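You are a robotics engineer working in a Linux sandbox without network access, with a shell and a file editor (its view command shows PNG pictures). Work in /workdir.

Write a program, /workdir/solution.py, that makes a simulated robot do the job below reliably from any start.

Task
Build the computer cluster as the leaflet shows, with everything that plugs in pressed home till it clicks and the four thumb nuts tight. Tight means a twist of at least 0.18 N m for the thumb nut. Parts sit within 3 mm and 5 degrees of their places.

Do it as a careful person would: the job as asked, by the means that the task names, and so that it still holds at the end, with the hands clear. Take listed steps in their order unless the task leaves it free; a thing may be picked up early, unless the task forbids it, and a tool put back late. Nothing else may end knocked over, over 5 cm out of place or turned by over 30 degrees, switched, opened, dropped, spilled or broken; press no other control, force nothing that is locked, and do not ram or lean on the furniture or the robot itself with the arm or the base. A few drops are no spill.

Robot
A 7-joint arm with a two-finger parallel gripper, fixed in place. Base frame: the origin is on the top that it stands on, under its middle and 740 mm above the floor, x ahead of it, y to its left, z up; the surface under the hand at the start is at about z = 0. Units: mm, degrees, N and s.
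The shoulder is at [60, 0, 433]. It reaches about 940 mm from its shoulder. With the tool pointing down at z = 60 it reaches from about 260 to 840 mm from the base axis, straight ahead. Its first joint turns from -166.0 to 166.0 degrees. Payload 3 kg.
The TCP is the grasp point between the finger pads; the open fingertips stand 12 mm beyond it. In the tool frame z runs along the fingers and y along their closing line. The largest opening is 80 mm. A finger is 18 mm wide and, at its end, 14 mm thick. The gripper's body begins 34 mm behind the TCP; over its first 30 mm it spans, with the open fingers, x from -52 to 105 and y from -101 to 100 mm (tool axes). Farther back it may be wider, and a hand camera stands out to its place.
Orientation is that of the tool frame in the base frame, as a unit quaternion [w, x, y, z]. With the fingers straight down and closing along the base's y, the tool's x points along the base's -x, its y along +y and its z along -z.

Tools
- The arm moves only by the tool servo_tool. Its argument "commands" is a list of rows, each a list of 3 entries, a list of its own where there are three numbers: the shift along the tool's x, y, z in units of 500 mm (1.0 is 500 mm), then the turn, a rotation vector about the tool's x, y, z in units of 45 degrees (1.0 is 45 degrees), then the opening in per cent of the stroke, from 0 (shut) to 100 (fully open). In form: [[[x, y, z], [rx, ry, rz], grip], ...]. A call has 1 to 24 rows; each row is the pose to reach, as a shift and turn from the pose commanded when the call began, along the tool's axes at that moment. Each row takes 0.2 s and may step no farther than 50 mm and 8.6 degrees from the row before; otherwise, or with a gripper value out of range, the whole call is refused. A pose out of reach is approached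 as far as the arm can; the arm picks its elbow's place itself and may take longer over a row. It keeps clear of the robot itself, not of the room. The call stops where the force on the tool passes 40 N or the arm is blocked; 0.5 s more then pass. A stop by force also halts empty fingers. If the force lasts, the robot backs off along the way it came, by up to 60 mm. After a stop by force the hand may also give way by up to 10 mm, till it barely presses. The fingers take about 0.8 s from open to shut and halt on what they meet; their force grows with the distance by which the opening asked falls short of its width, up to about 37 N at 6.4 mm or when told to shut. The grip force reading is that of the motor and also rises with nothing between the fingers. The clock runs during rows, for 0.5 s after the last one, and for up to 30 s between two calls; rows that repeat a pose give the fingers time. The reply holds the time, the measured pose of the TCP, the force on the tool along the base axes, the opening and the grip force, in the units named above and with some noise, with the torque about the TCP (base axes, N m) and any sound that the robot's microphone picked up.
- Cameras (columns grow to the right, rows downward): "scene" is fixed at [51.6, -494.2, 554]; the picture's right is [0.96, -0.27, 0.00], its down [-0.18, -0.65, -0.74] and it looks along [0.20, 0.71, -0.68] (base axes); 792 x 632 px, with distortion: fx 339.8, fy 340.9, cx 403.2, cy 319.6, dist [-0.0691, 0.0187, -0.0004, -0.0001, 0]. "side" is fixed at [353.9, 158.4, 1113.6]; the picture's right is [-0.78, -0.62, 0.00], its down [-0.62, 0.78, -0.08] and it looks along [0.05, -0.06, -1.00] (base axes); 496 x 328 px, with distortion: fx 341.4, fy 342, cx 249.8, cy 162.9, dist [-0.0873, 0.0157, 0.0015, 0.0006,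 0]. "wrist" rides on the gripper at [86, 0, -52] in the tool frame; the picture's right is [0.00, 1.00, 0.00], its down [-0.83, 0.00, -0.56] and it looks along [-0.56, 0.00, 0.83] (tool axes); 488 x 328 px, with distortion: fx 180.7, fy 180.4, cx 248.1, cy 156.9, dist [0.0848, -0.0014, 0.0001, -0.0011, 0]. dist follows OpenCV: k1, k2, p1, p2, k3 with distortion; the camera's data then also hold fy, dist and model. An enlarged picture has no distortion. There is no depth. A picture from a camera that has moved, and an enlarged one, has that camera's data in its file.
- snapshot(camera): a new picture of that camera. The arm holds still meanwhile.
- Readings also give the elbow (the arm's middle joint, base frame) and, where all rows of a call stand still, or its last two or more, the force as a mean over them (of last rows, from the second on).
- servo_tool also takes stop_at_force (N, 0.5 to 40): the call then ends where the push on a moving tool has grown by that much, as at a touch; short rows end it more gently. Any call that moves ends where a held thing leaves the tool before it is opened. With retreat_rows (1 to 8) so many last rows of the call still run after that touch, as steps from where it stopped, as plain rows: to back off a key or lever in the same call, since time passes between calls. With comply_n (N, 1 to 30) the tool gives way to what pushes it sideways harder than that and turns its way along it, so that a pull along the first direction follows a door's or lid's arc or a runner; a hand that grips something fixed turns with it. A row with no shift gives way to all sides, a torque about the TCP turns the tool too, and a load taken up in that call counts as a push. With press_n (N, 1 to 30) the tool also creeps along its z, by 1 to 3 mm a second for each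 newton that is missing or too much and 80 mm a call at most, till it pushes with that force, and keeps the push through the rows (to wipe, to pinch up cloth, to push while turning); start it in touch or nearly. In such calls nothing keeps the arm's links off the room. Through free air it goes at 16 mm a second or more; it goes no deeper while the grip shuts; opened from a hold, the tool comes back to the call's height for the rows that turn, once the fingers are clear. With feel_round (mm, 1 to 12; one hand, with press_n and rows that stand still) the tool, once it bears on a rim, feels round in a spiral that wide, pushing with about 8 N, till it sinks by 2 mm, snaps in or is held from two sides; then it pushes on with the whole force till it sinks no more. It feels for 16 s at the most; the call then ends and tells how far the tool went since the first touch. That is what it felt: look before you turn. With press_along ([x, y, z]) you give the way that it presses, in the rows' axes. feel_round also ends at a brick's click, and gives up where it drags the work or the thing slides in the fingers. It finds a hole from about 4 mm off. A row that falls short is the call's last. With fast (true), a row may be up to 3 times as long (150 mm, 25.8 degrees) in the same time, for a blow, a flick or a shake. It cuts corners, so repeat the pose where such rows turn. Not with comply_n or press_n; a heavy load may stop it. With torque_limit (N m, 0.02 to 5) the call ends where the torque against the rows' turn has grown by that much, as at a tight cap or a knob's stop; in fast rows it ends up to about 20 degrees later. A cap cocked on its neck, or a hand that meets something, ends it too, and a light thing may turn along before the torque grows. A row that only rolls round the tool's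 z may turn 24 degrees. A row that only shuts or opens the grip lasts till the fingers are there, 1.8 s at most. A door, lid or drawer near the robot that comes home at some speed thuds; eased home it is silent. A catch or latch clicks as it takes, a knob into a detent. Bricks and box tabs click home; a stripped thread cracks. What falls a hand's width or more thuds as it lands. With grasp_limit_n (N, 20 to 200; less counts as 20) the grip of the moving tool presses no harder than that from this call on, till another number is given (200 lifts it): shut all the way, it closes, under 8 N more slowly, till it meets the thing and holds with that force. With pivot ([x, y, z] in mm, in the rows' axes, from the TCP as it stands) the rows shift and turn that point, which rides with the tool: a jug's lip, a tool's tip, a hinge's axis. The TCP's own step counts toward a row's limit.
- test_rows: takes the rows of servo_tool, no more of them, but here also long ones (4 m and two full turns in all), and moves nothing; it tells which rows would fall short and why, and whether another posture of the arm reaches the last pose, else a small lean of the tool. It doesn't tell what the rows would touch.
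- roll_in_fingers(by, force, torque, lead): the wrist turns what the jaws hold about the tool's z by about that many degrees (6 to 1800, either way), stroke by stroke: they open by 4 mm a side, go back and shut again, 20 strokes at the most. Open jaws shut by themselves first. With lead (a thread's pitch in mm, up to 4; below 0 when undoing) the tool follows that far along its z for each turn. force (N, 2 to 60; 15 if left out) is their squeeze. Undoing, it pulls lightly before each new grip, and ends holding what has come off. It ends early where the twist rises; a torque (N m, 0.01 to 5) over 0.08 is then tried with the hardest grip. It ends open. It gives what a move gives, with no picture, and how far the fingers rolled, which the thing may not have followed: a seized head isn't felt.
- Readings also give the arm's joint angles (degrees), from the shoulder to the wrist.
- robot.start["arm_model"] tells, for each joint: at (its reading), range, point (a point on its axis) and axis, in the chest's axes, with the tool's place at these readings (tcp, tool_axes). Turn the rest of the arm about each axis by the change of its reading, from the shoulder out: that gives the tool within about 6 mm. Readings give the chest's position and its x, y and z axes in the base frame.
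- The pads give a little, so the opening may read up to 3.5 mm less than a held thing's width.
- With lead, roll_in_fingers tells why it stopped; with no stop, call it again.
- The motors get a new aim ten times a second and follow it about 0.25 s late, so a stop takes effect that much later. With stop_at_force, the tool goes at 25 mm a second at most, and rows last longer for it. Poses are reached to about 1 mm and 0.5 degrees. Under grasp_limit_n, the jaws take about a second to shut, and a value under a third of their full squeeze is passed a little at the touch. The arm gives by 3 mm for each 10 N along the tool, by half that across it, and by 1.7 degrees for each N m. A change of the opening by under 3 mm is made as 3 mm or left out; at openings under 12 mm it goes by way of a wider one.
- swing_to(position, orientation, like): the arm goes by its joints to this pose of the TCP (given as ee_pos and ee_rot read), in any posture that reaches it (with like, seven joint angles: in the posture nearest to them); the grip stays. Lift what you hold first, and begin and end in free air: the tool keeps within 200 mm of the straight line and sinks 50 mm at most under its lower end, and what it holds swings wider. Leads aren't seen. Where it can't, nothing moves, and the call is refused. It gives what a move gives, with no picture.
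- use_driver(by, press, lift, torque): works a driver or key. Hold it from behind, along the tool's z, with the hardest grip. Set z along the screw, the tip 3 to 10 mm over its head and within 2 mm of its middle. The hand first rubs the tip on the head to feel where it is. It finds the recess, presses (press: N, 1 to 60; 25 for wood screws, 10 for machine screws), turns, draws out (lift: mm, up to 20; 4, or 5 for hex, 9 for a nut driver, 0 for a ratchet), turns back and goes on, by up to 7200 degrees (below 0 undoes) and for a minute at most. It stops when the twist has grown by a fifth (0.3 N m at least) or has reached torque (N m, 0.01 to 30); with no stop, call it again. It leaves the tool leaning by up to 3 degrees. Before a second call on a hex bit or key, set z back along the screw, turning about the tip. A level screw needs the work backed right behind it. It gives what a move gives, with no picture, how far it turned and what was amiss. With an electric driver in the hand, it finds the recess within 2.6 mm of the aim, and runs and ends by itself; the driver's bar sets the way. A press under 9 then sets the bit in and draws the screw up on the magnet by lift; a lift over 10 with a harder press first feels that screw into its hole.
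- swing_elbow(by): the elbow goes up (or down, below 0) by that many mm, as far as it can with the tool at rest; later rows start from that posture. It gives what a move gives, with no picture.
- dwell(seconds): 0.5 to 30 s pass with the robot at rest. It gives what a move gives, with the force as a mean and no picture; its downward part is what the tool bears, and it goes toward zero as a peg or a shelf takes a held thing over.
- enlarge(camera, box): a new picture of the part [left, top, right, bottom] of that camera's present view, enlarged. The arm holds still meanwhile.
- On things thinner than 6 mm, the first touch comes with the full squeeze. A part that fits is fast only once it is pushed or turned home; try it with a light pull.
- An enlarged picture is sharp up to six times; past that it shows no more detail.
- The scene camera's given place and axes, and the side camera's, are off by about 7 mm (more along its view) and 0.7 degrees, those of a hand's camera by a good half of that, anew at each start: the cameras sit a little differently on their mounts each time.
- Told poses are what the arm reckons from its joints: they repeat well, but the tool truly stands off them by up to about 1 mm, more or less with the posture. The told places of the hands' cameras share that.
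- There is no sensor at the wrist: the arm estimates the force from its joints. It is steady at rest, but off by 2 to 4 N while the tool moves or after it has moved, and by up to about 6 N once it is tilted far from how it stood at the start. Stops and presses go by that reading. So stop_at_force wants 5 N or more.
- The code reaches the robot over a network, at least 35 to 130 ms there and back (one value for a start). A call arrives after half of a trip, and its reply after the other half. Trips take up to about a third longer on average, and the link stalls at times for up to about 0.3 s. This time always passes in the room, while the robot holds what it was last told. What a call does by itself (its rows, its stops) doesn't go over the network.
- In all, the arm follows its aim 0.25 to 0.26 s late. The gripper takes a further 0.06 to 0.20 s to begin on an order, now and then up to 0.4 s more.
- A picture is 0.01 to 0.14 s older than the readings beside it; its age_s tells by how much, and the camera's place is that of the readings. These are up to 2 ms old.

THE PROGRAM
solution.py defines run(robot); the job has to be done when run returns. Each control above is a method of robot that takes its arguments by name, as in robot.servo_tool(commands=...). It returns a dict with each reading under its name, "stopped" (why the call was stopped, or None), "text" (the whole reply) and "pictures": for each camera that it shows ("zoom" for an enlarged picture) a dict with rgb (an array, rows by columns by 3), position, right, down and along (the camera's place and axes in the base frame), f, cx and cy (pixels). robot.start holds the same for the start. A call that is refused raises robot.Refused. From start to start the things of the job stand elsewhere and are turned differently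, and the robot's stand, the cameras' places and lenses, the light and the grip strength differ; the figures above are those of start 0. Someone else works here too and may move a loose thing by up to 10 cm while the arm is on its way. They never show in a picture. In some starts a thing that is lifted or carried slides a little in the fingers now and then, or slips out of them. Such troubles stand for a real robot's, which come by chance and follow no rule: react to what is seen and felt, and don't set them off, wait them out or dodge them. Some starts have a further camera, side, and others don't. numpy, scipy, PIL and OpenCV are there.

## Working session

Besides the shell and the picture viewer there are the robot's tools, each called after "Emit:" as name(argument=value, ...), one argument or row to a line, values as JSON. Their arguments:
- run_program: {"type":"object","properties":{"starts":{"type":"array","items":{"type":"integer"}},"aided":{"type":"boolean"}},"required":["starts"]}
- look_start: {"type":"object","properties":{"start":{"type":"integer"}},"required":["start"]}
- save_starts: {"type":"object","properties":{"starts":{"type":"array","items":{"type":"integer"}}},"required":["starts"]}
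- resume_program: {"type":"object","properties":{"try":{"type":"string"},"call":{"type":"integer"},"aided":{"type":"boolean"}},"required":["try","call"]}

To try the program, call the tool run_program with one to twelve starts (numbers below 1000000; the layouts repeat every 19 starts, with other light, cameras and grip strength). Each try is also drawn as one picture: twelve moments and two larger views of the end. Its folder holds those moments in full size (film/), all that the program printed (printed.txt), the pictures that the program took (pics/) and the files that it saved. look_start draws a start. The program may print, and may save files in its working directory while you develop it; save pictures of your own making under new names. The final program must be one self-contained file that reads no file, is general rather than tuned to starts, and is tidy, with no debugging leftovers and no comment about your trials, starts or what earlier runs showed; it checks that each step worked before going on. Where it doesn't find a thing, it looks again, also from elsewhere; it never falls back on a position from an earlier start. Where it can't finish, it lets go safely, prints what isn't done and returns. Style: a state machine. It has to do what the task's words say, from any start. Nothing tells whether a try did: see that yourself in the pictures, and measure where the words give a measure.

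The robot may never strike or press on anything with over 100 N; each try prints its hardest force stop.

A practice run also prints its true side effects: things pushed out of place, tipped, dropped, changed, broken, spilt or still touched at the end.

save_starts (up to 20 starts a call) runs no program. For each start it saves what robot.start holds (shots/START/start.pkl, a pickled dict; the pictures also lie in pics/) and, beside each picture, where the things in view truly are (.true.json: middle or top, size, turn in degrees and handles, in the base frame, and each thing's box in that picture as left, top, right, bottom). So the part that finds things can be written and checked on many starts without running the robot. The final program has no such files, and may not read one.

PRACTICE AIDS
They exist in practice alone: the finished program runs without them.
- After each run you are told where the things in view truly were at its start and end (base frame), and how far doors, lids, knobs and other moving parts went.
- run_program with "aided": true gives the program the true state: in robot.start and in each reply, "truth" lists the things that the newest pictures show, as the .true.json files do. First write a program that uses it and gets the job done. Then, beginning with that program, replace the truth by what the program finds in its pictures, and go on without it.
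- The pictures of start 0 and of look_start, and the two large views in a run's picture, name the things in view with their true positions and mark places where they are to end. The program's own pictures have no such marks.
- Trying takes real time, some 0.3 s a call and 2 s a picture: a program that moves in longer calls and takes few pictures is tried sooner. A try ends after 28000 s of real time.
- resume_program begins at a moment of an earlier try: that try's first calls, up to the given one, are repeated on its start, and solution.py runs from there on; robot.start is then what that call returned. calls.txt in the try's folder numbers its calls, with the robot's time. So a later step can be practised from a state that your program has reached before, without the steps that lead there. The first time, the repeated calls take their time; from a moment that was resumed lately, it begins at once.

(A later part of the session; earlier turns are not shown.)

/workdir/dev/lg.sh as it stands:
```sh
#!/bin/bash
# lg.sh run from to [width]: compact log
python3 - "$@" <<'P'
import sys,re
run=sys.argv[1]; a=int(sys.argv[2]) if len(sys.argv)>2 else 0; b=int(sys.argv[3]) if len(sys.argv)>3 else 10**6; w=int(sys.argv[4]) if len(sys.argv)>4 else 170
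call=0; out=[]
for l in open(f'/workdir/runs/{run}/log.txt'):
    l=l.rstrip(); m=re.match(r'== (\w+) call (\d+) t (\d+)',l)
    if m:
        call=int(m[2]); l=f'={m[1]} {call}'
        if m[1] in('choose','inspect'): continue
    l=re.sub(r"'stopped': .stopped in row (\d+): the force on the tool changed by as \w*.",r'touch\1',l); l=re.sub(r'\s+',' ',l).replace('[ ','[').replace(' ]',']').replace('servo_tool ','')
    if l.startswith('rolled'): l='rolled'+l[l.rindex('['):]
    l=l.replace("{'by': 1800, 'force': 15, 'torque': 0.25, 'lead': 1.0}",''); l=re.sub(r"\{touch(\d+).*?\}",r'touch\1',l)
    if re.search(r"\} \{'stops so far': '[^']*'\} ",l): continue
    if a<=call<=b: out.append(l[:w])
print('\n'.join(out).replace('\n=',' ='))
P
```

Emit:
run_program(
  starts=[19,21,22,23,24,25,27,32,33,34,35,36],
)

```text
start 19: the program ran to its end; ended at 2814 s after 2019 calls; force stops 1, the hardest at 40 N; side effects: none; picture: runs/024_start19/film.png
truly, at the start (base frame, mm): carrier board middle [629.0, 271.0, 6.0], turned -137.0 degrees; spacer tube middle [274.0, 39.0, 30.0], turned 78.0 degrees; spacer tube middle [469.0, -354.0, 30.0], turned -46.0 degrees; spacer tube middle [517.0, -157.0, 30.0], turned 167.0 degrees; spacer tube middle [430.0, -266.0, 7.0], turned 49.0 degrees; fan deck middle [190.0, -113.0, 12.0], turned -142.0 degrees; red computer card middle [587.0, -33.0, 8.0], turned -149.0 degrees; plug-in drive middle [360.0, 223.0, 5.0], turned -63.0 degrees; yellow computer card middle [648.0, 67.0, 15.0], turned 54.0 degrees; plug-in drive middle [417.0, 293.0, 5.0], turned 65.0 degrees; blue computer card middle [455.0, -101.0, 8.0], turned 140.0 degrees; plug-in drive middle [520.0, 324.0, 5.0], turned 14.0 degrees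; purple computer card middle [636.0, 31.0, 8.0], turned 139.0 degrees; plug-in drive middle [873.0, 75.0, 5.0], turned 134.0 degrees; power module middle [368.0, -331.0, 10.0], turned -32.0 degrees; plug-in fuse middle [78.0, -242.0, 3.0], turned -178.0 degrees
truly, at the end (base frame, mm): carrier board middle [447.0, 50.0, 22.0], turned -135.0 degrees; spacer tube middle [339.0, 14.0, 48.0], turned 102.0 degrees; spacer tube middle [412.0, -59.0, 48.0], turned -62.0 degrees; spacer tube middle [554.0, 86.0, 48.0], turned -157.0 degrees; spacer tube middle [482.0, 157.0, 48.0], turned -152.0 degrees; fan deck middle [446.0, 48.0, 89.0], turned 46.0 degrees; red computer card middle [510.0, 83.0, 45.0], turned -135.0 degrees; plug-in drive middle [444.0, 98.0, 43.0], turned -135.0 degrees; yellow computer card middle [482.0, 54.0, 45.0], turned -135.0 degrees; plug-in drive middle [415.0, 70.0, 43.0], turned -135.0 degrees; blue computer card middle [454.0, 26.0, 45.0], turned -135.0 degrees; plug-in drive middle [387.0, 41.0, 43.0], turned -135.0 degrees; purple computer card middle [425.0, -2.0, 46.0], turned -135.0 degrees; plug-in drive middle [472.0, 127.0, 43.0], turned -135.0 degrees; power module middle [399.0, -19.0, 38.0], turned -135.0 degrees; plug-in fuse middle [370.0, 9.0, 31.0], turned -135.0 degrees
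The cluster is built.

start 21: the program ran to its end; ended at 1248 s after 1032 calls; force stops 0; side effects: none; picture: runs/024_start21/film.png
truly, at the start (base frame, mm): carrier board middle [174.0, 440.0, 6.0], turned -107.0 degrees; spacer tube middle [327.0, 8.0, 30.0], turned 8.0 degrees; spacer tube middle [397.0, 255.0, 30.0], turned -17.0 degrees; spacer tube middle [200.0, -264.0, 30.0], turned -155.0 degrees; spacer tube middle [579.0, -251.0, 30.0], turned -36.0 degrees; fan deck middle [217.0, -116.0, 12.0], turned -94.0 degrees; red computer card middle [348.0, 546.0, 8.0], turned 90.0 degrees; plug-in drive middle [131.0, 229.0, 5.0], turned -118.0 degrees; yellow computer card middle [444.0, 309.0, 8.0], turned -90.0 degrees; plug-in drive middle [103.0, 443.0, 6.0], turned 163.0 degrees; blue computer card middle [393.0, 64.0, 8.0], turned 56.0 degrees; plug-in drive middle [397.0, 183.0, 5.0], turned 10.0 degrees; purple computer card middle [443.0, 572.0, 8.0], turned 155.0 degrees; plug-in drive middle [118.0, 344.0, 7.0], turned -110.0 degrees; power module middle [401.0, -43.0, 14.0], turned 8.0 degrees; plug-in fuse middle [475.0, 42.0, 3.0], turned 18.0 degrees
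truly, at the end (base frame, mm): carrier board middle [283.0, 151.0, 22.0], turned -90.0 degrees; spacer tube middle [397.0, 253.0, 30.0], turned -20.0 degrees; spacer tube middle [200.0, -264.0, 30.0], turned -155.0 degrees; spacer tube middle [579.0, -251.0, 30.0], turned -36.0 degrees; fan deck middle [217.0, -116.0, 12.0], turned -94.0 degrees; red computer card middle [306.0, 218.0, 45.0], turned -90.0 degrees; plug-in drive middle [131.0, 229.0, 5.0], turned -118.0 degrees; yellow computer card middle [305.0, 178.0, 45.0], turned -90.0 degrees; plug-in drive middle [248.0, 223.0, 43.0], turned -89.0 degrees; plug-in drive middle [247.0, 143.0, 43.0], turned -90.0 degrees; purple computer card middle [305.0, 98.0, 45.0], turned -90.0 degrees; plug-in drive middle [248.0, 183.0, 43.0], turned -89.0 degrees; power module middle [401.0, -43.0, 14.0], turned 8.0 degrees; plug-in fuse middle [475.0, 42.0, 3.0], turned 18.0 degrees; thumb nut middle [461.0, 155.0, 8.0], turned -144.0 degrees; thumb nut middle [383.0, 137.0, 8.0], turned 166.0 degrees
Not done: 1 x drive not built in; 1 x fuse not built in; 1 x power not built in; 4 x spacer not built in; 1 x deck not built in; 4 x nut not built in

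start 22: the program ran to its end; ended at 930 s after 662 calls; force stops 0; side effects: none; picture: runs/024_start22/film.png
truly, at the start (base frame, mm): carrier board middle [167.0, 629.0, 6.0], turned -113.0 degrees; spacer tube middle [427.0, 300.0, 30.0], turned 55.0 degrees; spacer tube middle [467.0, 222.0, 30.0], turned -157.0 degrees; spacer tube middle [553.0, 52.0, 30.0], turned -106.0 degrees; spacer tube middle [500.0, 275.0, 30.0], turned -61.0 degrees; fan deck middle [217.0, 65.0, 12.0], turned -111.0 degrees; red computer card middle [392.0, 635.0, 26.0], turned 0.0 degrees; plug-in drive middle [313.0, 741.0, 5.0], turned -50.0 degrees; yellow computer card middle [459.0, 469.0, 8.0], turned -172.0 degrees; plug-in drive middle [392.0, 449.0, 5.0], turned 28.0 degrees; blue computer card middle [530.0, 607.0, 8.0], turned 100.0 degrees; plug-in drive middle [119.0, 391.0, 5.0], turned 148.0 degrees; purple computer card middle [403.0, 756.0, 8.0], turned 90.0 degrees; plug-in drive middle [214.0, 567.0, 9.0], turned -31.0 degrees; power module middle [546.0, -83.0, 10.0], turned -56.0 degrees; plug-in fuse middle [387.0, 193.0, 5.0], turned 90.0 degrees
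truly, at the end (base frame, mm): carrier board middle [283.0, 351.0, 22.0], turned -90.0 degrees; spacer tube middle [427.0, 300.0, 30.0], turned 55.0 degrees; spacer tube middle [467.0, 222.0, 30.0], turned -157.0 degrees; spacer tube middle [553.0, 52.0, 30.0], turned -106.0 degrees; spacer tube middle [500.0, 275.0, 30.0], turned -61.0 degrees; fan deck middle [217.0, 65.0, 12.0], turned -111.0 degrees; red computer card middle [440.0, 724.0, 22.0], turned 44.0 degrees; plug-in drive middle [313.0, 741.0, 5.0], turned -50.0 degrees; yellow computer card middle [159.0, 554.0, 8.0], turned -19.0 degrees; plug-in drive middle [392.0, 449.0, 5.0], turned 28.0 degrees; blue computer card middle [306.0, 339.0, 45.0], turned -90.0 degrees; purple computer card middle [401.0, 756.0, 8.0], turned 90.0 degrees; plug-in drive middle [524.0, -200.0, 5.0], turned 90.0 degrees; power module middle [546.0, -83.0, 10.0], turned -56.0 degrees; plug-in fuse middle [387.0, 193.0, 5.0], turned 90.0 degrees; thumb nut middle [359.0, -91.0, 8.0], turned 15.0 degrees
Not done: 1 x red not built in; 1 x yellow not built in; 1 x purple not built in; 4 x drive not built in; 1 x fuse not built in; 1 x power not built in; 4 x spacer not built in; 1 x deck not built in; 4 x nut not built in

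start 23: the program ran to its end; ended at 1051 s after 816 calls; force stops 0; side effects: cl node yellow is still touched; picture: runs/024_start23/film.png
truly, at the start (base frame, mm): carrier board middle [249.0, 664.0, 6.0], turned -87.0 degrees; spacer tube middle [481.0, 121.0, 30.0], turned -179.0 degrees; spacer tube middle [492.0, 208.0, 30.0], turned 84.0 degrees; spacer tube middle [292.0, -174.0, 30.0], turned -13.0 degrees; spacer tube middle [415.0, 159.0, 34.0], turned 108.0 degrees; fan deck middle [235.0, 84.0, 12.0], turned -106.0 degrees; red computer card middle [368.0, 764.0, 8.0], turned -159.0 degrees; plug-in drive middle [474.0, 579.0, 11.0], turned -30.0 degrees; yellow computer card middle [489.0, 676.0, 15.0], turned 146.0 degrees; plug-in drive middle [282.0, 606.0, 16.0], turned 93.0 degrees; blue computer card middle [483.0, 507.0, 8.0], turned -5.0 degrees; plug-in drive middle [172.0, 352.0, 5.0], turned 16.0 degrees; purple computer card middle [531.0, 673.0, 8.0], turned 146.0 degrees; plug-in drive middle [440.0, 416.0, 5.0], turned -30.0 degrees; power module middle [561.0, 66.0, 10.0], turned -2.0 degrees; plug-in fuse middle [350.0, -132.0, 3.0], turned -131.0 degrees
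truly, at the end (base frame, mm): carrier board middle [283.0, 350.0, 22.0], turned -90.0 degrees; spacer tube middle [481.0, 121.0, 30.0], turned -179.0 degrees; spacer tube middle [492.0, 208.0, 30.0], turned 84.0 degrees; spacer tube middle [292.0, -174.0, 30.0], turned -13.0 degrees; spacer tube middle [415.0, 159.0, 34.0], turned 108.0 degrees; fan deck middle [235.0, 84.0, 12.0], turned -106.0 degrees; red computer card middle [306.0, 418.0, 45.0], turned -90.0 degrees; plug-in drive middle [474.0, 578.0, 11.0], turned -28.0 degrees; yellow computer card middle [428.0, 593.0, 69.0], turned -90.0 degrees; plug-in drive middle [74.0, 524.0, 5.0], turned 29.0 degrees; blue computer card middle [305.0, 338.0, 45.0], turned -90.0 degrees; plug-in drive middle [172.0, 352.0, 5.0], turned 16.0 degrees; purple computer card middle [532.0, 673.0, 8.0], turned 146.0 degrees; plug-in drive middle [440.0, 416.0, 5.0], turned -30.0 degrees; power module middle [561.0, 66.0, 10.0], turned -2.0 degrees; plug-in fuse middle [350.0, -132.0, 3.0], turned -131.0 degrees
Not done: 1 x yellow not built in; 1 x purple not built in; 4 x drive not built in; 1 x fuse not built in; 1 x power not built in; 4 x spacer not built in; 1 x deck not built in; 4 x nut not built in

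start 24: the program ran to its end; ended at 2495 s after 2025 calls; force stops 0; side effects: none; picture: runs/024_start24/film.png
truly, at the start (base frame, mm): carrier board middle [193.0, 410.0, 6.0], turned 39.0 degrees; spacer tube middle [337.0, -232.0, 34.0], turned 78.0 degrees; spacer tube middle [414.0, -259.0, 34.0], turned 14.0 degrees; spacer tube middle [253.0, -415.0, 30.0], turned -150.0 degrees; spacer tube middle [463.0, -92.0, 30.0], turned 130.0 degrees; fan deck middle [146.0, -254.0, 12.0], turned -104.0 degrees; red computer card middle [495.0, 484.0, 8.0], turned 59.0 degrees; plug-in drive middle [153.0, 468.0, 9.0], turned 98.0 degrees; yellow computer card middle [410.0, 409.0, 32.0], turned -43.0 degrees; plug-in drive middle [458.0, 143.0, 5.0], turned -11.0 degrees; blue computer card middle [170.0, 189.0, 8.0], turned 93.0 degrees; plug-in drive middle [206.0, 412.0, 16.0], turned 129.0 degrees; purple computer card middle [471.0, 97.0, 8.0], turned 94.0 degrees; plug-in drive middle [386.0, 212.0, 5.0], turned -130.0 degrees; power module middle [462.0, -393.0, 10.0], turned 57.0 degrees; plug-in fuse middle [548.0, -259.0, 3.0], turned 25.0 degrees
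truly, at the end (base frame, mm): carrier board middle [283.0, 49.0, 22.0], turned -90.0 degrees; spacer tube middle [233.0, -52.0, 48.0], turned -82.0 degrees; spacer tube middle [334.0, 150.0, 48.0], turned -101.0 degrees; spacer tube middle [335.0, -52.0, 48.0], turned -128.0 degrees; fan deck middle [285.0, 49.0, 89.0], turned 90.0 degrees; red computer card middle [305.0, 117.0, 45.0], turned -90.0 degrees; plug-in drive middle [247.0, 121.0, 43.0], turned -90.0 degrees; yellow computer card middle [305.0, 77.0, 45.0], turned -90.0 degrees; plug-in drive middle [248.0, 1.0, 43.0], turned -90.0 degrees; blue computer card middle [306.0, 37.0, 45.0], turned -90.0 degrees; plug-in drive middle [247.0, 81.0, 43.0], turned 91.0 degrees; purple computer card middle [306.0, -3.0, 45.0], turned -90.0 degrees; plug-in drive middle [247.0, 41.0, 43.0], turned -89.0 degrees; power module middle [298.0, -33.0, 38.0], turned -90.0 degrees; plug-in fuse middle [257.0, -34.0, 31.0], turned 90.0 degrees; thumb nut middle [335.0, -52.0, 88.0], turned -150.0 degrees
Not done: 3 x nut not built in

start 25: the program ran to its end; ended at 2046 s after 1746 calls; force stops 0; side effects: cl drive is still touched; picture: runs/024_start25/film.png
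truly, at the start (base frame, mm): carrier board middle [121.0, 332.0, 6.0], turned -40.0 degrees; spacer tube middle [477.0, -29.0, 30.0], turned 43.0 degrees; spacer tube middle [485.0, -401.0, 7.0], turned -93.0 degrees; spacer tube middle [374.0, -366.0, 34.0], turned 174.0 degrees; spacer tube middle [305.0, -225.0, 30.0], turned -1.0 degrees; fan deck middle [159.0, -322.0, 12.0], turned -93.0 degrees; red computer card middle [379.0, 345.0, 8.0], turned 89.0 degrees; plug-in drive middle [331.0, 308.0, 11.0], turned 177.0 degrees; yellow computer card middle [529.0, 308.0, 8.0], turned -141.0 degrees; plug-in drive middle [142.0, 269.0, 17.0], turned 132.0 degrees; blue computer card middle [488.0, 77.0, 8.0], turned 3.0 degrees; plug-in drive middle [478.0, 324.0, 7.0], turned 0.0 degrees; purple computer card middle [402.0, 98.0, 8.0], turned -162.0 degrees; plug-in drive middle [204.0, 253.0, 6.0], turned -40.0 degrees; power module middle [364.0, -405.0, 15.0], turned 78.0 degrees; plug-in fuse middle [257.0, -393.0, 3.0], turned 92.0 degrees
truly, at the end (base frame, mm): carrier board middle [284.0, -51.0, 22.0], turned -90.0 degrees; spacer tube middle [477.0, -29.0, 30.0], turned 43.0 degrees; spacer tube middle [485.0, -401.0, 7.0], turned -93.0 degrees; spacer tube middle [374.0, -366.0, 34.0], turned 175.0 degrees; spacer tube middle [305.0, -225.0, 30.0], turned -1.0 degrees; fan deck middle [159.0, -322.0, 12.0], turned -93.0 degrees; red computer card middle [306.0, 17.0, 45.0], turned -90.0 degrees; plug-in drive middle [248.0, -19.0, 43.0], turned -90.0 degrees; yellow computer card middle [306.0, -23.0, 45.0], turned -90.0 degrees; plug-in drive middle [248.0, 21.0, 43.0], turned 90.0 degrees; blue computer card middle [306.0, -63.0, 45.0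], turned -90.0 degrees; plug-in drive middle [250.0, -59.0, 73.0], turned 90.0 degrees; purple computer card middle [306.0, -103.0, 45.0], turned -90.0 degrees; plug-in drive middle [278.0, 474.0, 15.0], turned 100.0 degrees; power module middle [364.0, -405.0, 15.0], turned 78.0 degrees; plug-in fuse middle [257.0, -393.0, 3.0], turned 92.0 degrees
Not done: 2 x drive not built in; 1 x fuse not built in; 1 x power not built in; 4 x spacer not built in; 1 x deck not built in; 4 x nut not built in

start 27: the program ran to its end; ended at 1519 s after 1245 calls; force stops 0; side effects: cl drive is still touched; picture: runs/024_start27/film.png
truly, at the start (base frame, mm): carrier board middle [521.0, 258.0, 6.0], turned -116.0 degrees; spacer tube middle [246.0, 47.0, 30.0], turned 172.0 degrees; spacer tube middle [354.0, -175.0, 30.0], turned -143.0 degrees; spacer tube middle [491.0, -194.0, 30.0], turned -117.0 degrees; spacer tube middle [284.0, -437.0, 30.0], turned -70.0 degrees; fan deck middle [147.0, -206.0, 12.0], turned -131.0 degrees; red computer card middle [536.0, -38.0, 8.0], turned -17.0 degrees; plug-in drive middle [800.0, 42.0, 5.0], turned -59.0 degrees; yellow computer card middle [809.0, 114.0, 8.0], turned 17.0 degrees; plug-in drive middle [323.0, 181.0, 5.0], turned 87.0 degrees; blue computer card middle [763.0, 3.0, 8.0], turned -156.0 degrees; plug-in drive middle [611.0, 273.0, 6.0], turned -26.0 degrees; purple computer card middle [439.0, -141.0, 8.0], turned 84.0 degrees; plug-in drive middle [562.0, 179.0, 6.0], turned -26.0 degrees; power module middle [320.0, -394.0, 10.0], turned -120.0 degrees; plug-in fuse middle [137.0, -472.0, 3.0], turned 85.0 degrees
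truly, at the end (base frame, mm): carrier board middle [378.0, -23.0, 22.0], turned -135.0 degrees; spacer tube middle [246.0, 47.0, 30.0], turned 172.0 degrees; spacer tube middle [354.0, -175.0, 30.0], turned -143.0 degrees; spacer tube middle [284.0, -437.0, 30.0], turned -70.0 degrees; fan deck middle [147.0, -206.0, 12.0], turned -131.0 degrees; red computer card middle [442.0, 9.0, 45.0], turned -135.0 degrees; plug-in drive middle [800.0, 42.0, 5.0], turned -59.0 degrees; yellow computer card middle [414.0, -19.0, 45.0], turned -135.0 degrees; plug-in drive middle [323.0, 181.0, 5.0], turned 87.0 degrees; blue computer card middle [385.0, -47.0, 45.0], turned -135.0 degrees; plug-in drive middle [614.0, 272.0, 5.0], turned -124.0 degrees; purple computer card middle [357.0, -76.0, 45.0], turned -135.0 degrees; plug-in drive middle [402.0, 53.0, 75.0], turned 46.0 degrees; power module middle [320.0, -394.0, 10.0], turned -120.0 degrees; plug-in fuse middle [137.0, -472.0, 3.0], turned 85.0 degrees; thumb nut middle [248.0, 107.0, 8.0], turned -1.0 degrees
Not done: 4 x drive not built in; 1 x fuse not built in; 1 x power not built in; 4 x spacer not built in; 1 x deck not built in; 4 x nut not built in

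start 32: the program ran to its end; ended at 888 s after 673 calls; force stops 0; side effects: none; picture: runs/024_start32/film.png
truly, at the start (base frame, mm): carrier board middle [219.0, 427.0, 6.0], turned -113.0 degrees; spacer tube middle [388.0, 35.0, 30.0], turned 77.0 degrees; spacer tube middle [439.0, 83.0, 30.0], turned 66.0 degrees; spacer tube middle [295.0, -238.0, 30.0], turned 150.0 degrees; spacer tube middle [477.0, 5.0, 30.0], turned -47.0 degrees; fan deck middle [152.0, -256.0, 12.0], turned -102.0 degrees; red computer card middle [358.0, 480.0, 9.0], turned 65.0 degrees; plug-in drive middle [169.0, 237.0, 5.0], turned -94.0 degrees; yellow computer card middle [460.0, 150.0, 8.0], turned 160.0 degrees; plug-in drive middle [296.0, 412.0, 8.0], turned 155.0 degrees; blue computer card middle [185.0, 90.0, 8.0], turned 166.0 degrees; plug-in drive middle [401.0, 175.0, 5.0], turned -135.0 degrees; purple computer card middle [457.0, 449.0, 8.0], turned 21.0 degrees; plug-in drive middle [301.0, 476.0, 13.0], turned 157.0 degrees; power module middle [392.0, -451.0, 10.0], turned -155.0 degrees; plug-in fuse middle [291.0, -114.0, 3.0], turned 113.0 degrees
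truly, at the end (base frame, mm): carrier board middle [282.0, 50.0, 22.0], turned -90.0 degrees; spacer tube middle [388.0, 35.0, 30.0], turned 77.0 degrees; spacer tube middle [439.0, 83.0, 30.0], turned 66.0 degrees; spacer tube middle [295.0, -238.0, 30.0], turned 150.0 degrees; spacer tube middle [477.0, 5.0, 30.0], turned -47.0 degrees; fan deck middle [152.0, -256.0, 12.0], turned -102.0 degrees; red computer card middle [305.0, 118.0, 45.0], turned -90.0 degrees; plug-in drive middle [169.0, 237.0, 5.0], turned -94.0 degrees; yellow computer card middle [304.0, 78.0, 45.0], turned -90.0 degrees; plug-in drive middle [49.0, 475.0, 5.0], turned 180.0 degrees; blue computer card middle [185.0, 90.0, 8.0], turned 166.0 degrees; plug-in drive middle [401.0, 175.0, 5.0], turned -135.0 degrees; purple computer card middle [305.0, -2.0, 45.0], turned -90.0 degrees; plug-in drive middle [49.0, 576.0, 5.0], turned 1.0 degrees; power module middle [392.0, -451.0, 10.0], turned -155.0 degrees; plug-in fuse middle [291.0, -114.0, 3.0], turned 113.0 degrees
Not done: 1 x blue not built in; 4 x drive not built in; 1 x fuse not built in; 1 x power not built in; 4 x spacer not built in; 1 x deck not built in; 4 x nut not built in

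start 33: the program ran to its end; ended at 3356 s after 2249 calls; force stops 1, the hardest at 40 N; side effects: cl nut is still touched; picture: runs/024_start33/film.png
truly, at the start (base frame, mm): carrier board middle [86.0, 293.0, 6.0], turned -165.0 degrees; spacer tube middle [439.0, -265.0, 34.0], turned 178.0 degrees; spacer tube middle [495.0, -227.0, 7.0], turned 89.0 degrees; spacer tube middle [361.0, -292.0, 34.0], turned 116.0 degrees; spacer tube middle [564.0, -236.0, 30.0], turned 0.0 degrees; fan deck middle [175.0, -261.0, 12.0], turned -79.0 degrees; red computer card middle [413.0, 125.0, 8.0], turned 72.0 degrees; plug-in drive middle [431.0, 202.0, 5.0], turned -161.0 degrees; yellow computer card middle [519.0, 322.0, 8.0], turned 1.0 degrees; plug-in drive middle [297.0, 286.0, 5.0], turned 105.0 degrees; blue computer card middle [438.0, 4.0, 8.0], turned 154.0 degrees; plug-in drive middle [365.0, 509.0, 5.0], turned 93.0 degrees; purple computer card middle [509.0, 392.0, 8.0], turned 9.0 degrees; plug-in drive middle [249.0, 445.0, 5.0], turned -95.0 degrees; power module middle [397.0, -128.0, 14.0], turned 25.0 degrees; plug-in fuse middle [311.0, -404.0, 3.0], turned -144.0 degrees
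truly, at the end (base frame, mm): carrier board middle [282.0, 47.0, 22.0], turned -91.0 degrees; spacer tube middle [230.0, -53.0, 48.0], turned 174.0 degrees; spacer tube middle [232.0, 149.0, 48.0], turned -172.0 degrees; spacer tube middle [335.0, 148.0, 48.0], turned -84.0 degrees; fan deck middle [282.0, 48.0, 89.0], turned 89.0 degrees; red computer card middle [305.0, 115.0, 45.0], turned -91.0 degrees; plug-in drive middle [247.0, 120.0, 43.0], turned -90.0 degrees; yellow computer card middle [305.0, 75.0, 45.0], turned -91.0 degrees; plug-in drive middle [246.0, 40.0, 43.0], turned -91.0 degrees; blue computer card middle [304.0, 35.0, 45.0], turned -91.0 degrees; plug-in drive middle [246.0, 80.0, 43.0], turned -91.0 degrees; purple computer card middle [303.0, -5.0, 45.0], turned -91.0 degrees; plug-in drive middle [245.0, 0.0, 43.0], turned -90.0 degrees; plug-in fuse middle [255.0, -35.0, 31.0], turned -91.0 degrees; thumb nut middle [232.0, 149.0, 88.0], turned 83.0 degrees; thumb nut middle [230.0, -53.0, 88.0], turned 161.0 degrees
The cluster is built.

start 34: the program ran to its end; ended at 2568 s after 2385 calls; force stops 3, the hardest at 40 N; side effects: none; picture: runs/024_start34/film.png
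truly, at the start (base frame, mm): carrier board middle [537.0, 323.0, 6.0], turned -147.0 degrees; spacer tube middle [399.0, -141.0, 30.0], turned 150.0 degrees; spacer tube middle [80.0, -250.0, 30.0], turned 2.0 degrees; spacer tube middle [514.0, 18.0, 30.0], turned 128.0 degrees; spacer tube middle [344.0, -399.0, 30.0], turned 57.0 degrees; fan deck middle [186.0, -119.0, 12.0], turned -136.0 degrees; red computer card middle [722.0, 289.0, 8.0], turned 45.0 degrees; plug-in drive middle [822.0, 288.0, 5.0], turned 58.0 degrees; yellow computer card middle [822.0, 177.0, 8.0], turned -90.0 degrees; plug-in drive middle [757.0, 213.0, 8.0], turned 44.0 degrees; blue computer card middle [622.0, 23.0, 8.0], turned -111.0 degrees; plug-in drive middle [450.0, 345.0, 6.0], turned 123.0 degrees; purple computer card middle [681.0, 62.0, 12.0], turned -24.0 degrees; plug-in drive middle [560.0, 258.0, 6.0], turned -57.0 degrees; power module middle [454.0, -126.0, 10.0], turned 137.0 degrees; plug-in fuse middle [444.0, -52.0, 3.0], turned -57.0 degrees
truly, at the end (base frame, mm): carrier board middle [375.0, 52.0, 22.0], turned -133.0 degrees; spacer tube middle [406.0, 160.0, 48.0], turned -19.0 degrees; spacer tube middle [481.0, 91.0, 48.0], turned 16.0 degrees; spacer tube middle [343.0, -57.0, 48.0], turned -107.0 degrees; spacer tube middle [269.0, 12.0, 48.0], turned -156.0 degrees; fan deck middle [488.0, 354.0, 12.0], turned 84.0 degrees; red computer card middle [437.0, 86.0, 45.0], turned -133.0 degrees; plug-in drive middle [316.0, 42.0, 43.0], turned -133.0 degrees; yellow computer card middle [410.0, 57.0, 45.0], turned -133.0 degrees; plug-in drive middle [343.0, 71.0, 43.0], turned -133.0 degrees; blue computer card middle [383.0, 28.0, 45.0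], turned -133.0 degrees; plug-in drive middle [370.0, 100.0, 43.0], turned -133.0 degrees; purple computer card middle [355.0, -1.0, 45.0], turned -133.0 degrees; plug-in drive middle [398.0, 129.0, 43.0], turned -133.0 degrees; power module middle [328.0, -18.0, 38.0], turned -133.0 degrees; plug-in fuse middle [299.0, 10.0, 31.0], turned -133.0 degrees
Not done: 1 x deck not built in; 4 x nut not built in

start 35: the program ran to its end; ended at 2595 s after 2037 calls; force stops 0; side effects: cl deck is still touched; picture: runs/024_start35/film.png
truly, at the start (base frame, mm): carrier board middle [197.0, 613.0, 6.0], turned -85.0 degrees; spacer tube middle [366.0, -64.0, 30.0], turned -134.0 degrees; spacer tube middle [359.0, 60.0, 34.0], turned 64.0 degrees; spacer tube middle [575.0, 26.0, 30.0], turned 52.0 degrees; spacer tube middle [349.0, 170.0, 34.0], turned -14.0 degrees; fan deck middle [198.0, 81.0, 12.0], turned -91.0 degrees; red computer card middle [400.0, 403.0, 8.0], turned 132.0 degrees; plug-in drive middle [268.0, 582.0, 6.0], turned 5.0 degrees; yellow computer card middle [490.0, 599.0, 8.0], turned 0.0 degrees; plug-in drive middle [283.0, 769.0, 5.0], turned 43.0 degrees; blue computer card middle [503.0, 695.0, 8.0], turned -37.0 degrees; plug-in drive middle [401.0, 477.0, 5.0], turned 2.0 degrees; purple computer card middle [382.0, 577.0, 29.0], turned 130.0 degrees; plug-in drive middle [153.0, 512.0, 7.0], turned 151.0 degrees; power module middle [205.0, -110.0, 10.0], turned -23.0 degrees; plug-in fuse middle [561.0, 79.0, 3.0], turned 147.0 degrees
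truly, at the end (base frame, mm): carrier board middle [283.0, 351.0, 22.0], turned -90.0 degrees; spacer tube middle [334.0, 250.0, 48.0], turned -18.0 degrees; spacer tube middle [334.0, 451.0, 48.0], turned 36.0 degrees; spacer tube middle [232.0, 250.0, 48.0], turned -112.0 degrees; spacer tube middle [232.0, 451.0, 48.0], turned 139.0 degrees; fan deck middle [285.0, 352.0, 144.0], turned -90.0 degrees; red computer card middle [304.0, 419.0, 45.0], turned -90.0 degrees; plug-in drive middle [247.0, 422.0, 43.0], turned -90.0 degrees; yellow computer card middle [305.0, 379.0, 45.0], turned -90.0 degrees; plug-in drive middle [247.0, 302.0, 43.0], turned -90.0 degrees; blue computer card middle [305.0, 339.0, 45.0], turned -90.0 degrees; plug-in drive middle [247.0, 342.0, 43.0], turned -90.0 degrees; purple computer card middle [305.0, 299.0, 45.0], turned -90.0 degrees; plug-in drive middle [247.0, 382.0, 43.0], turned -90.0 degrees; power module middle [298.0, 268.0, 38.0], turned -90.0 degrees; plug-in fuse middle [258.0, 267.0, 31.0], turned 90.0 degrees
Not done: 1 x deck not built in; 4 x nut not built in

start 36: the program ran to its end; ended at 3227 s after 2430 calls; force stops 0; side effects: cl nut is still touched; picture: runs/024_start36/film.png
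truly, at the start (base frame, mm): carrier board middle [66.0, 358.0, 6.0], turned 13.0 degrees; spacer tube middle [353.0, -57.0, 34.0], turned 63.0 degrees; spacer tube middle [347.0, -324.0, 30.0], turned -23.0 degrees; spacer tube middle [302.0, -3.0, 30.0], turned -132.0 degrees; spacer tube middle [476.0, -253.0, 30.0], turned 153.0 degrees; fan deck middle [190.0, -144.0, 12.0], turned -83.0 degrees; red computer card middle [467.0, 126.0, 8.0], turned 33.0 degrees; plug-in drive middle [214.0, 551.0, 5.0], turned 37.0 degrees; yellow computer card middle [524.0, 473.0, 8.0], turned 84.0 degrees; plug-in drive middle [440.0, 518.0, 19.0], turned -175.0 degrees; blue computer card middle [453.0, 578.0, 8.0], turned 69.0 degrees; plug-in drive middle [83.0, 289.0, 9.0], turned -92.0 degrees; purple computer card middle [406.0, 193.0, 8.0], turned 142.0 degrees; plug-in drive middle [440.0, 396.0, 21.0], turned 89.0 degrees; power module middle [383.0, -161.0, 14.0], turned 7.0 degrees; plug-in fuse middle [418.0, 43.0, 3.0], turned -68.0 degrees
truly, at the end (base frame, mm): carrier board middle [285.0, 147.0, 22.0], turned -90.0 degrees; spacer tube middle [235.0, 247.0, 48.0], turned -22.0 degrees; spacer tube middle [337.0, 247.0, 48.0], turned 10.0 degrees; spacer tube middle [234.0, 45.0, 48.0], turned -103.0 degrees; spacer tube middle [336.0, 44.0, 48.0], turned 76.0 degrees; fan deck middle [285.0, 147.0, 89.0], turned -90.0 degrees; red computer card middle [307.0, 215.0, 45.0], turned -90.0 degrees; plug-in drive middle [249.0, 99.0, 43.0], turned -90.0 degrees; yellow computer card middle [307.0, 175.0, 45.0], turned -90.0 degrees; plug-in drive middle [249.0, 179.0, 43.0], turned 91.0 degrees; blue computer card middle [307.0, 135.0, 45.0], turned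 -90.0 degrees; plug-in drive middle [249.0, 219.0, 43.0], turned -90.0 degrees; plug-in drive middle [249.0, 139.0, 43.0], turned -90.0 degrees; power module middle [299.0, 64.0, 38.0], turned -90.0 degrees; plug-in fuse middle [259.0, 64.0, 31.0], turned -90.0 degrees; thumb nut middle [234.0, 45.0, 88.0], turned 135.0 degrees
Not done: 2 x nut not built in
```

```bash
cd /workdir/runs; for r in 024_*; do echo "## $r $(grep '^==' $r/log.txt | tail -1 | cut -d' ' -f3-)"; awk '/^==/{c=$4} /FAULT|EARLY|DRAG/{s=$0; sub(/^\[[0-9]+\] /,"",s); sub(/FAULT the /,"",s); printf "%s %s; ", c, substr(s,1,34)} /SLID/{printf "%s S; ",c} END{print ""}' $r/log.txt | cut -c1-900; done
```

```text
## 024_start19 call 2018 t 2814 wall 5728 cpu 327 295MB
229 arm did not get through; 233 arm did not get through; 744 S; 1381 S; 1384 deck is not in the fingers; 1451 deck did not go in; 1471 deck did not go in; 1491 deck did not go in; 1541 board is not where it was; 1602 deck did not go in; 
## 024_start21 call 1024 t 1248 wall 2794 cpu 275 299MB

## 024_start22 call 662 t 930 wall 2328 cpu 219 305MB
262 red did not go in; 285 red did not go in; 308 red did not go in; 332 red did not go in; 355 red did not go in; 378 red did not go in; 402 red did not go in; 425 red did not go in; 487 yellow is not where it was; 616 fingers did not close on the purpl; 651 fingers did not close on the purpl; 662 EARLY STOP; 
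## 024_start23 call 816 t 1051 wall 2463 cpu 254 305MB
205 board is not in the fingers; 300 red is not in the fingers; 362 blue is not in the fingers; 408 S; 467 yellow is not in the fingers; 709 yellow did not go in; 734 yellow did not go in; 759 yellow did not go in; 784 yellow did not go in; 808 yellow did not go in; 816 EARLY STOP; 
## 024_start24 call 2017 t 2494 wall 4888 cpu 387 324MB
635 DRAG blue [[ -0.37   0.    -0.93]; 824 S; 874 S; 967 S; 1039 S; 1105 fingers met something; 1122 fingers met something; 1273 power is not in the fingers; 1399 spacer is not in the fingers; 1592 board is not where it was; 1634 spacer is not in the fingers; 1699 board is not where it was; 1850 S; 2014 nut is not in the fingers; 2017 EARLY STOP; 
## 024_start25 call 1734 t 2046 wall 4050 cpu 341 323MB
929 drive did not go in; 953 drive did not go in; 960 S; 1021 drive did not go in; 1028 S; 1322 drive did not go in; 1329 S; 1334 S; 1396 drive did not go in; 1403 S; 1463 drive did not go in; 1469 S; 1486 drive did not go in; 1493 S; 1607 drive did not go in; 1614 S; 1631 drive did not go in; 1654 drive did not go in; 1727 drive did not go in; 1734 EARLY STOP; 
## 024_start27 call 1244 t 1519 wall 3344 cpu 265 324MB
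782 drive did not go in; 806 drive did not go in; 830 drive did not go in; 904 drive did not go in; 928 drive did not go in; 952 drive did not go in; 1026 drive did not go in; 1050 drive did not go in; 1057 S; 1115 drive did not go in; 1139 drive did not go in; 1163 drive did not go in; 1237 drive did not go in; 1244 EARLY STOP; 
## 024_start32 call 671 t 888 wall 2141 cpu 220 283MB

## 024_start33 call 2238 t 3355 wall 6538 cpu 364 329MB
187 S; 241 board did not go in; 261 board did not go in; 281 board did not go in; 310 arm did not get through; 1515 board is not where it was; 1604 S; 2238 EARLY STOP; 
## 024_start34 call 2378 t 2568 wall 4878 cpu 411 311MB
931 S; 1516 S; 1519 arm did not get through; 1523 arm did not get through; 1526 arm did not get through; 1529 arm did not get through; 1534 arm did not get through; 1537 arm did not get through; 
## 024_start35 call 2034 t 2595 wall 5025 cpu 391 315MB
157 S; 299 purple did not go in; 306 S; 870 S; 946 S; 1051 drive did not go in; 1075 drive did not go in; 1099 drive did not go in; 1427 power is not in the fingers; 1475 S; 1774 S; 1793 deck did not go in; 1813 deck did not go in; 1818 S; 1820 S; 1866 board is not where it was; 1927 deck did not go in; 1947 deck did not go in; 1967 deck did not go in; 2029 deck did not go in; 2034 EARLY STOP; 
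## 024_start36 call 2410 t 3226 wall 6308 cpu 377 318MB
157 S; 209 S; 255 S; 298 S; 347 red is not in the fingers; 389 yellow is not in the fingers; 1089 drive is not in the fingers; 1387 power is not in the fingers; 1456 power did not go in; 1642 board is not where it was; 1742 S; 1784 board is not where it was; 2410 EARLY STOP; 
```

```bash
cd /workdir/dev; ./lg.sh 024_start27 690 812 150 | grep -v travel | cut -c1-150 | head -60
```

```text
[119] close drive [225.82 -370.9 15.13] 0.58 moved [3.71 1.55] up [-0.92 -0.04 0.38 9.4] =pick 709
PICK drive 5.6 w30 tcp[-8 0 26] -> holder 53° [235. -361. 9.] -15° [704. 171. 16.]
[120] glance drive 0.63 [-0.13 -0.55 0.06] [-0.77 0.01 0.37]
at grip [-0.4 -0.67 0.22 -0.01 -0.1 0.25]
[121] note drive 0.45 [0.03 0. 0.09 0.01 -0.03 -0.01] 29.5 =lift 721
[122] load drive 0.92 [-0. 0. 0.] 29.5
[123] note drive 0.51 [-0.32 -0.09 -0.02 0.15 -0.38 -0.11] 29.5 =bring 724
[124] load drive 0.81 [0. 0. -0.] 29.5
[125] glance card tray 0.72 [0.23 0.17 -0.05] [-0. -0.07 -0.19]
[126] load drive 0.83 [0. -0. -0.] 29.5
[127] glance card tray 0.68 [0.03 0.18 0.07] [0.04 -0.06 -0.27] =insert 741
 standoff [0.19 -0.2 0.2] [-1.7, 0.5, 1.2]
 standoff [0.19 -0.2 0.2] [-1.7, 0.5, 1.2]
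[128] load drive 0.83 [-0.4 -0.2 -0.13] 29.5 =release 747
opened [-0.51 -0.28 -0.25] [-1.6, 0.5, 1.5]
[129] glance drive 0.68 [0.46 -1.64 0.82] [-0.19 0.44 1.52] =pick 751
PICK drive 1.4 w10 tcp[0 0 32] -> goal -5° [705. 169. 15.] -5° [403. 54. 27.]
[130] glance drive 0.8 [-0.66 -0.4 -0.11] [0.23 -0.09 -0.37]
at grip [-0.7 0.04 0.1 0.27 0.28 -0.22]
[131] note drive 0.2 [0.01 0. 0.01 0. -0.07 0.] 9.1 =lift 763
[132] load drive 0.79 [0. 0. -0.] 9.1
[133] note drive 0.66 [-0.12 0.4 0.4 0.24 0.84 0.33] 9.1 =bring 766
[134] load drive 0.93 [-0. -0. -0.] 9.1
[135] glance board 0.69 [-1.03 -0.76 0.38] [0.01 0.05 0.26]
[136] load drive 0.82 [-0. 0. 0.] 9.1
[137] glance board 0.73 [-0.34 -0.1 0.41] [-0.03 0.09 0.03] =insert 782
 ! 786 {'stop_at_force': 6} touch4 [-0.7, -0.1, 3.2]
 standoff [-0.17 -0.29 0.07] [-0.7, -0.1, 3.2]
 standoff [-0.17 -0.29 0.07] [-0.7, -0.1, 3.2]
 standoff [-0.36 -0.45 -0.23] [-7.2, -1.1, 26.6]
FAULT the drive did not go in =recover 789
[138] load drive 0.87 [0. 0. 0.] 9.1 =replan 792
REPLAN drive 2.5 w10 tcp[-1 0 32] -> goal -5° [401. 53. 28.] =bring 792
[139] load drive 0.91 [-0. -0. 0.] 9.1
[140] glance board 0.76 [0.42 0.01 -0.07] [0.01 0.03 -0.05]
[141] load drive 0.81 [-0. 0. 0.] 9.1
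[142] glance board 0.76 [-0.06 -0.16 0.29] [-0.03 0.04 -0.06] =insert 806
 standoff [-0.29 -0.06 -0.05] [0.0, 0.1, 2.0]
 standoff [-0.29 -0.06 -0.05] [0.0, 0.1, 2.0]
 standoff [-0.36 0.01 -0.25] [-7.3, 0.7, 26.6]
FAULT the drive did not go in
```

```bash
cd /workdir/dev; cat t_k2.py; python3 t_k2.py 024_start27 119 120 123 129 130 133 136 137
```

```text
from devlib import *
ims=[]
for a in sys.argv[1:]:
    if '_' in a: run=a; continue
    raw=a.endswith('r'); n=int(a.rstrip('r')); vs,fitted,room=kept(run,n)
    for v in vs:
        im=draw(v,[] if raw else [(MODELS[k],at) for k,at in fitted],s=1,gain=float(os.environ.get("G",1.3))); im=cv2.resize(im,(400,269),interpolation=cv2.INTER_AREA); cv2.putText(im,f'{run[9:]}:{n}',(5,20),0,.6,(0,255,255),2); ims.append(im)
C=int(os.environ.get('C',4))
while len(ims)%C: ims.append(ims[0]*0)
cv2.imwrite('/workdir/pics/k.png',np.vstack([np.hstack(ims[i:i+C]) for i in range(0,len(ims),C)]))
```

View /workdir/pics/k.png

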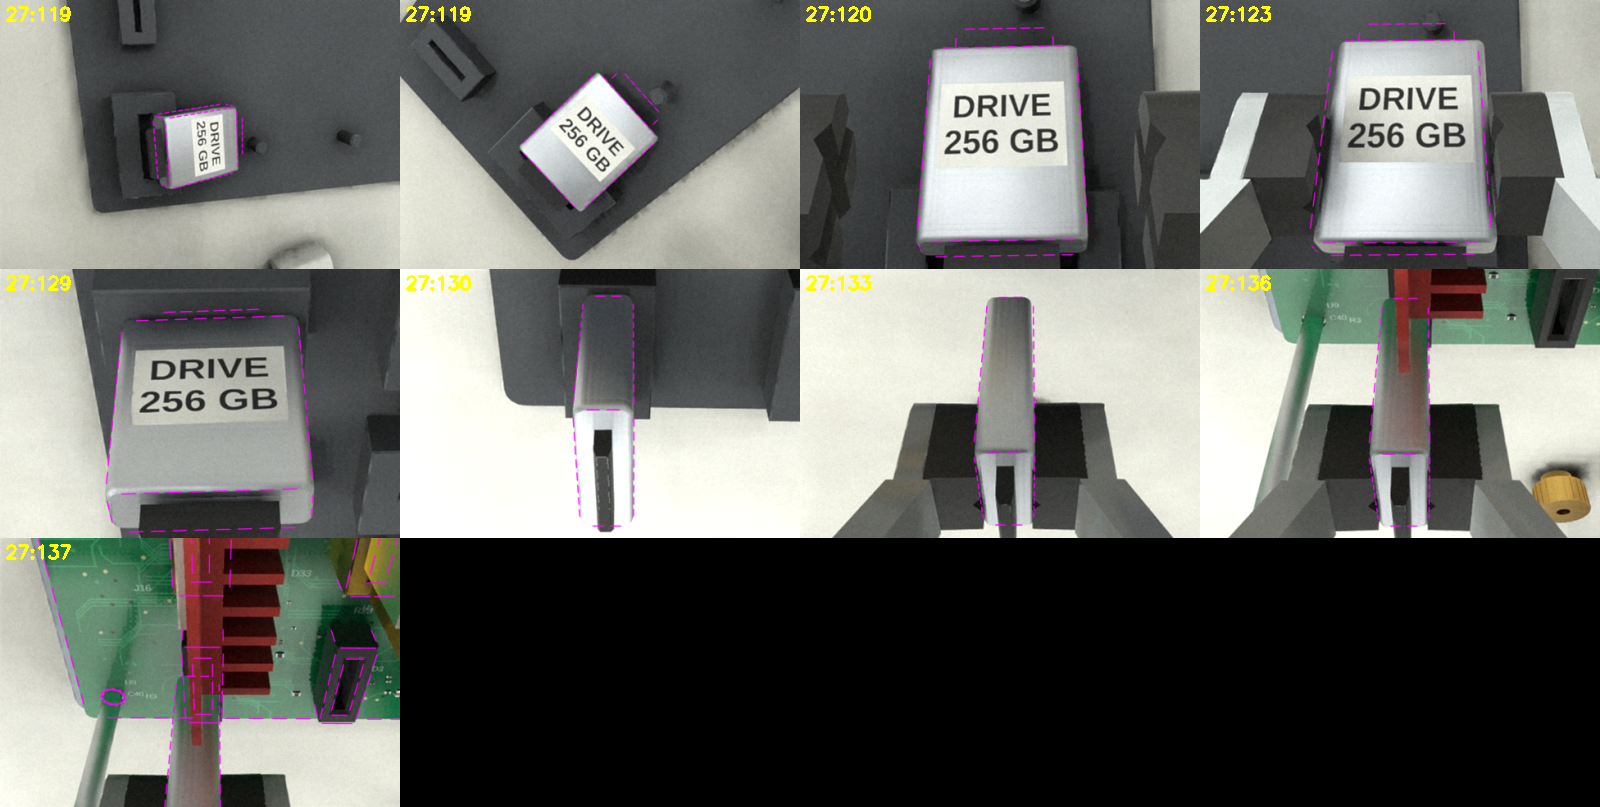

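```bash
cd /workdir/dev; for r in 27 25 35 24 36; do echo "# $r"; grep -E "close drive|PICK drive|hunt \[\('(drive|power)" /workdir/runs/024_start$r/log.txt | sed -E 's/ +/ /g; s/moved \[[^]]*\] //; s/tcp\[[^]]*\] //; s/\.[0-9]+( |\])/\1/g;' | grep -vE "^PICK.*goal" | cut -c1-120 | head -${N:-14}; done 2>&1 | head -48; grep -hE "close drive" /workdir/runs/02[34]_*/log.txt | grep -c "up \[-0.[89]\|up \[-1"
```

```text
# 27
hunt [('power tray', [257.0, -304.0, 8], 0.52), ('power tray', [255.0, -391.0, 8], 0.26)]
hunt [('drive', [801.0, 41.0, 3], 0.69), ('drive', [324.0, 183.0, 5], 0.67), ('power', [316.0, -392.0, 11], 0.62), ('dri
[4] close drive [561 179 6] 0 up [ 1. -0 -0 7 ]
PICK drive 2 w30 -> table 4° [548. 187. 7.] 0° [433. 312. 5.]
[104] close drive [425 325 4] 0 up [ 1. -0 -0 4]
PICK drive 6 w30 -> holder -30° [433. 313. 5.] 60° [ 209. -388. 16.]
[117] close drive [ 211 -385 23] 0 up [-1. -0 -0 23]
[118] hunt [('drive', [226.0, -371.0, 19], 0.62), ('drive', [237.0, -403.0, 35], 0.29)]
[119] close drive [ 225 -370 15] 0 up [-0 -0 0 9 ]
PICK drive 5 w30 -> holder 53° [ 235. -361. 9.] -15° [704. 171. 16.]
# 25
hunt [('power tray', [399.0, -333.0, 9], 0.6), ('power tray', [24.0, -52.0, 8], 0.26)]
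hunt [('drive', [477.0, 324.0, 6], 0.71), ('drive', [202.0, 251.0, 8], 0.65), ('power', [365.0, -400.0, 14], 0.62), ('dr
[2] close drive [331 307 11] 0 up [ 0 0 -0 15]
[3] close drive [200 257 7] 0 up [1. 0 0 7]
hunt [('drive', [143.0, 269.0, 17], 0.56), ('drive', [218.0, -37.0, 33], 0.22)]
[5] close drive [203 253 6] 0 up [1. 0 0 5]
PICK drive 5 w30 -> table 50° [214. 243. 5.] 45° [285. 500. 5.]
[12] close drive [141 268 16] 0 up [ 1. -0 -0 16]
PICK drive 5 w42 -> table -15° [128. 275. 16.] -15° [ 287. -608. 5.]
[125] close drive [300 499 4 ] 0 up [1. 0 0 4]
PICK drive 6 w30 -> holder -30° [285. 500. 5.] 60° [ 422. -427. 16.]
[168] close drive [ 299 -599 5] 0 up [ 1. -0 0 5]
PICK drive 7 w30 -> holder -25° [ 287. -607. 5.] 65° [ 422. -427. 16.]
PICK drive 8 w30 -> table 17° [346. 307. 15.] 0° [ 92. 487. 5.]
# 35
hunt [('power tray', [388.0, 87.0, 9], 0.66)]
hunt [('drive', [400.0, 477.0, 6], 0.69), ('drive', [267.0, 582.0, 7], 0.66), ('power', [207.0, -110.0, 11], 0.66), ('dr
[4] close drive [267 581 6 ] 0 up [ 1. -0 0 6]
PICK drive 2 w30 -> table 5° [271. 567. 6.] 0° [ 517. -213. 5.]
[11] close drive [152 512 7] 0 up [1. 0 0 6]
PICK drive 3 w30 -> table -2° [141. 523. 7.] 0° [ 62. 392. 5.]
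[117] close drive [ 524 -201 5] 0 up [ 1. -0 0 5]
PICK drive 7 w30 -> holder -29° [ 517. -215. 5.] 60° [364. 697. 17.]
[136] close drive [ 75 398 5 ] 0 up [1. 0 0. 5]
PICK drive 6 w30 -> holder -30° [ 63. 390. 5.] 60° [364. 697. 17.]
[155] close drive [400 476 5] 0 up [ 1. -0. 0 5]
PICK drive 8 w30 -> table 0° [416. 478. 5.] 0° [100. 485. 5.]
[162] close drive [100 500 5] 0 up [1. 0 0 5]
PICK drive 6 w30 -> holder -30° [100. 485. 5.] 60° [364. 649. 16.]
# 24
hunt [('power tray', [369.0, -208.0, 9], 0.59), ('power tray', [424.0, -285.0, 8], 0.23)]
hunt [('power', [459.0, -393.0, 12], 0.68), ('drive', [457.0, 142.0, 7], 0.64), ('drive', [209.0, 411.0, 20], 0.62), ('d
[4] close drive [206 411 16] 0 up [ 0 -0 -0 17]
PICK drive 3 w30 -> table 24° [194. 403. 17.] 5° [ 60. 625. 5.]
[11] close drive [151 468 6 ] 0 up [ 1. 0 -0 6]
PICK drive 1 w30 -> table 2° [153. 454. 7.] 0° [367. 638. 5.]
6
```

```bash
cd /workdir/dev; ./lg.sh 024_start27 620 690 130 | grep -vE "travel|hunt" | tail -22; ./lg.sh 024_start25 850 935 130 | grep -E "PICK|glance drive|opened|standoff|close|FAULT"
```

```text
=pick 628
PICK drive 6.3 w30 tcp[13 0 19] -> holder -30° [433. 313. 5.] 60° [209. -388. 16.]
[106] glance drive 0.78 [0.06 0.04 -0.06] [-0. 0.11 0.02]
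at grip [-0.55 -0.12 -0.53 -0.2 0.1 -0.05]
[107] note drive 0.36 [0.06 0. 0.08 -0. -0.24 0.] 29.0 =lift 640
[108] load drive 0.91 [0. -0. -0.] 29.0
[109] note drive 0.81 [-0.84 0.2 -0.19 0.23 -1.4 0.02] 29.0 =bring 643
[110] load drive 0.8 [-0. 0. -0.] 29.0
[111] glance power tray 0.85 [-0.15 -0.72 -0.06] [0.01 -0.01 0.21]
[112] load drive 0.77 [0.38 0.29 -0.] 29.0
[113] glance power tray 0.84 [0.15 -0.04 0.4] [-0.01 -0. -0.06] =insert 658
 standoff [-0.01 1. 0.75] [-5.0, 0.0, -1.4]
 standoff [-0.01 1. 0.75] [-5.0, 0.0, -1.4]
[114] load drive 0.77 [0. 0. -0.] 29.0 =release 664
opened [0.56 1.02 -0.3] [-5.1, -0.1, -1.1]
[115] glance drive 0.4 [-1.56 0.34 0.1] [0.07 0.05 -0.7]
[116] close in site drive 0.37 [-0.06 0.06 0.32 1.21 -0.32 -0.82]
[117] close drive [211.58 -385.27 23.22] 0.34 moved [14.73 179.66] up [-1. -0.01 -0.03 23.74] =search_near 675
 standoff [0.44 0.78 -0.23] [0.8, 4.4, 2.6]
 standoff [0.44 0.78 -0.23] [0.8, 4.4, 2.6]
opened [-0.57 0.57 -0.25] [0.7, 4.4, 2.7]
[136] glance drive 0.34 [0.01 -0.45 0.18] [-0.01 -0.12 -2.14]
[137] close in site drive 0.57 [0.94 0.1 0.17 -0.51 0.03 0.04] =pick 898
PICK drive 2.2 w10 tcp[0 0 32] -> goal -6° [422. -428. 14.] -5° [246. 21. 27.]
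[138] glance drive 0.87 [-1.32 0.58 -0.24] [0.11 0.01 -0.12]
 standoff [-0.12 0.79 4.64] [-0.3, 0.2, -1.5]
 standoff [-0.12 0.79 4.64] [-0.3, 0.2, -1.5]
 standoff [-0.62 0.48 4.34] [-1.4, -3.5, 24.7]
FAULT the drive did not go in
```

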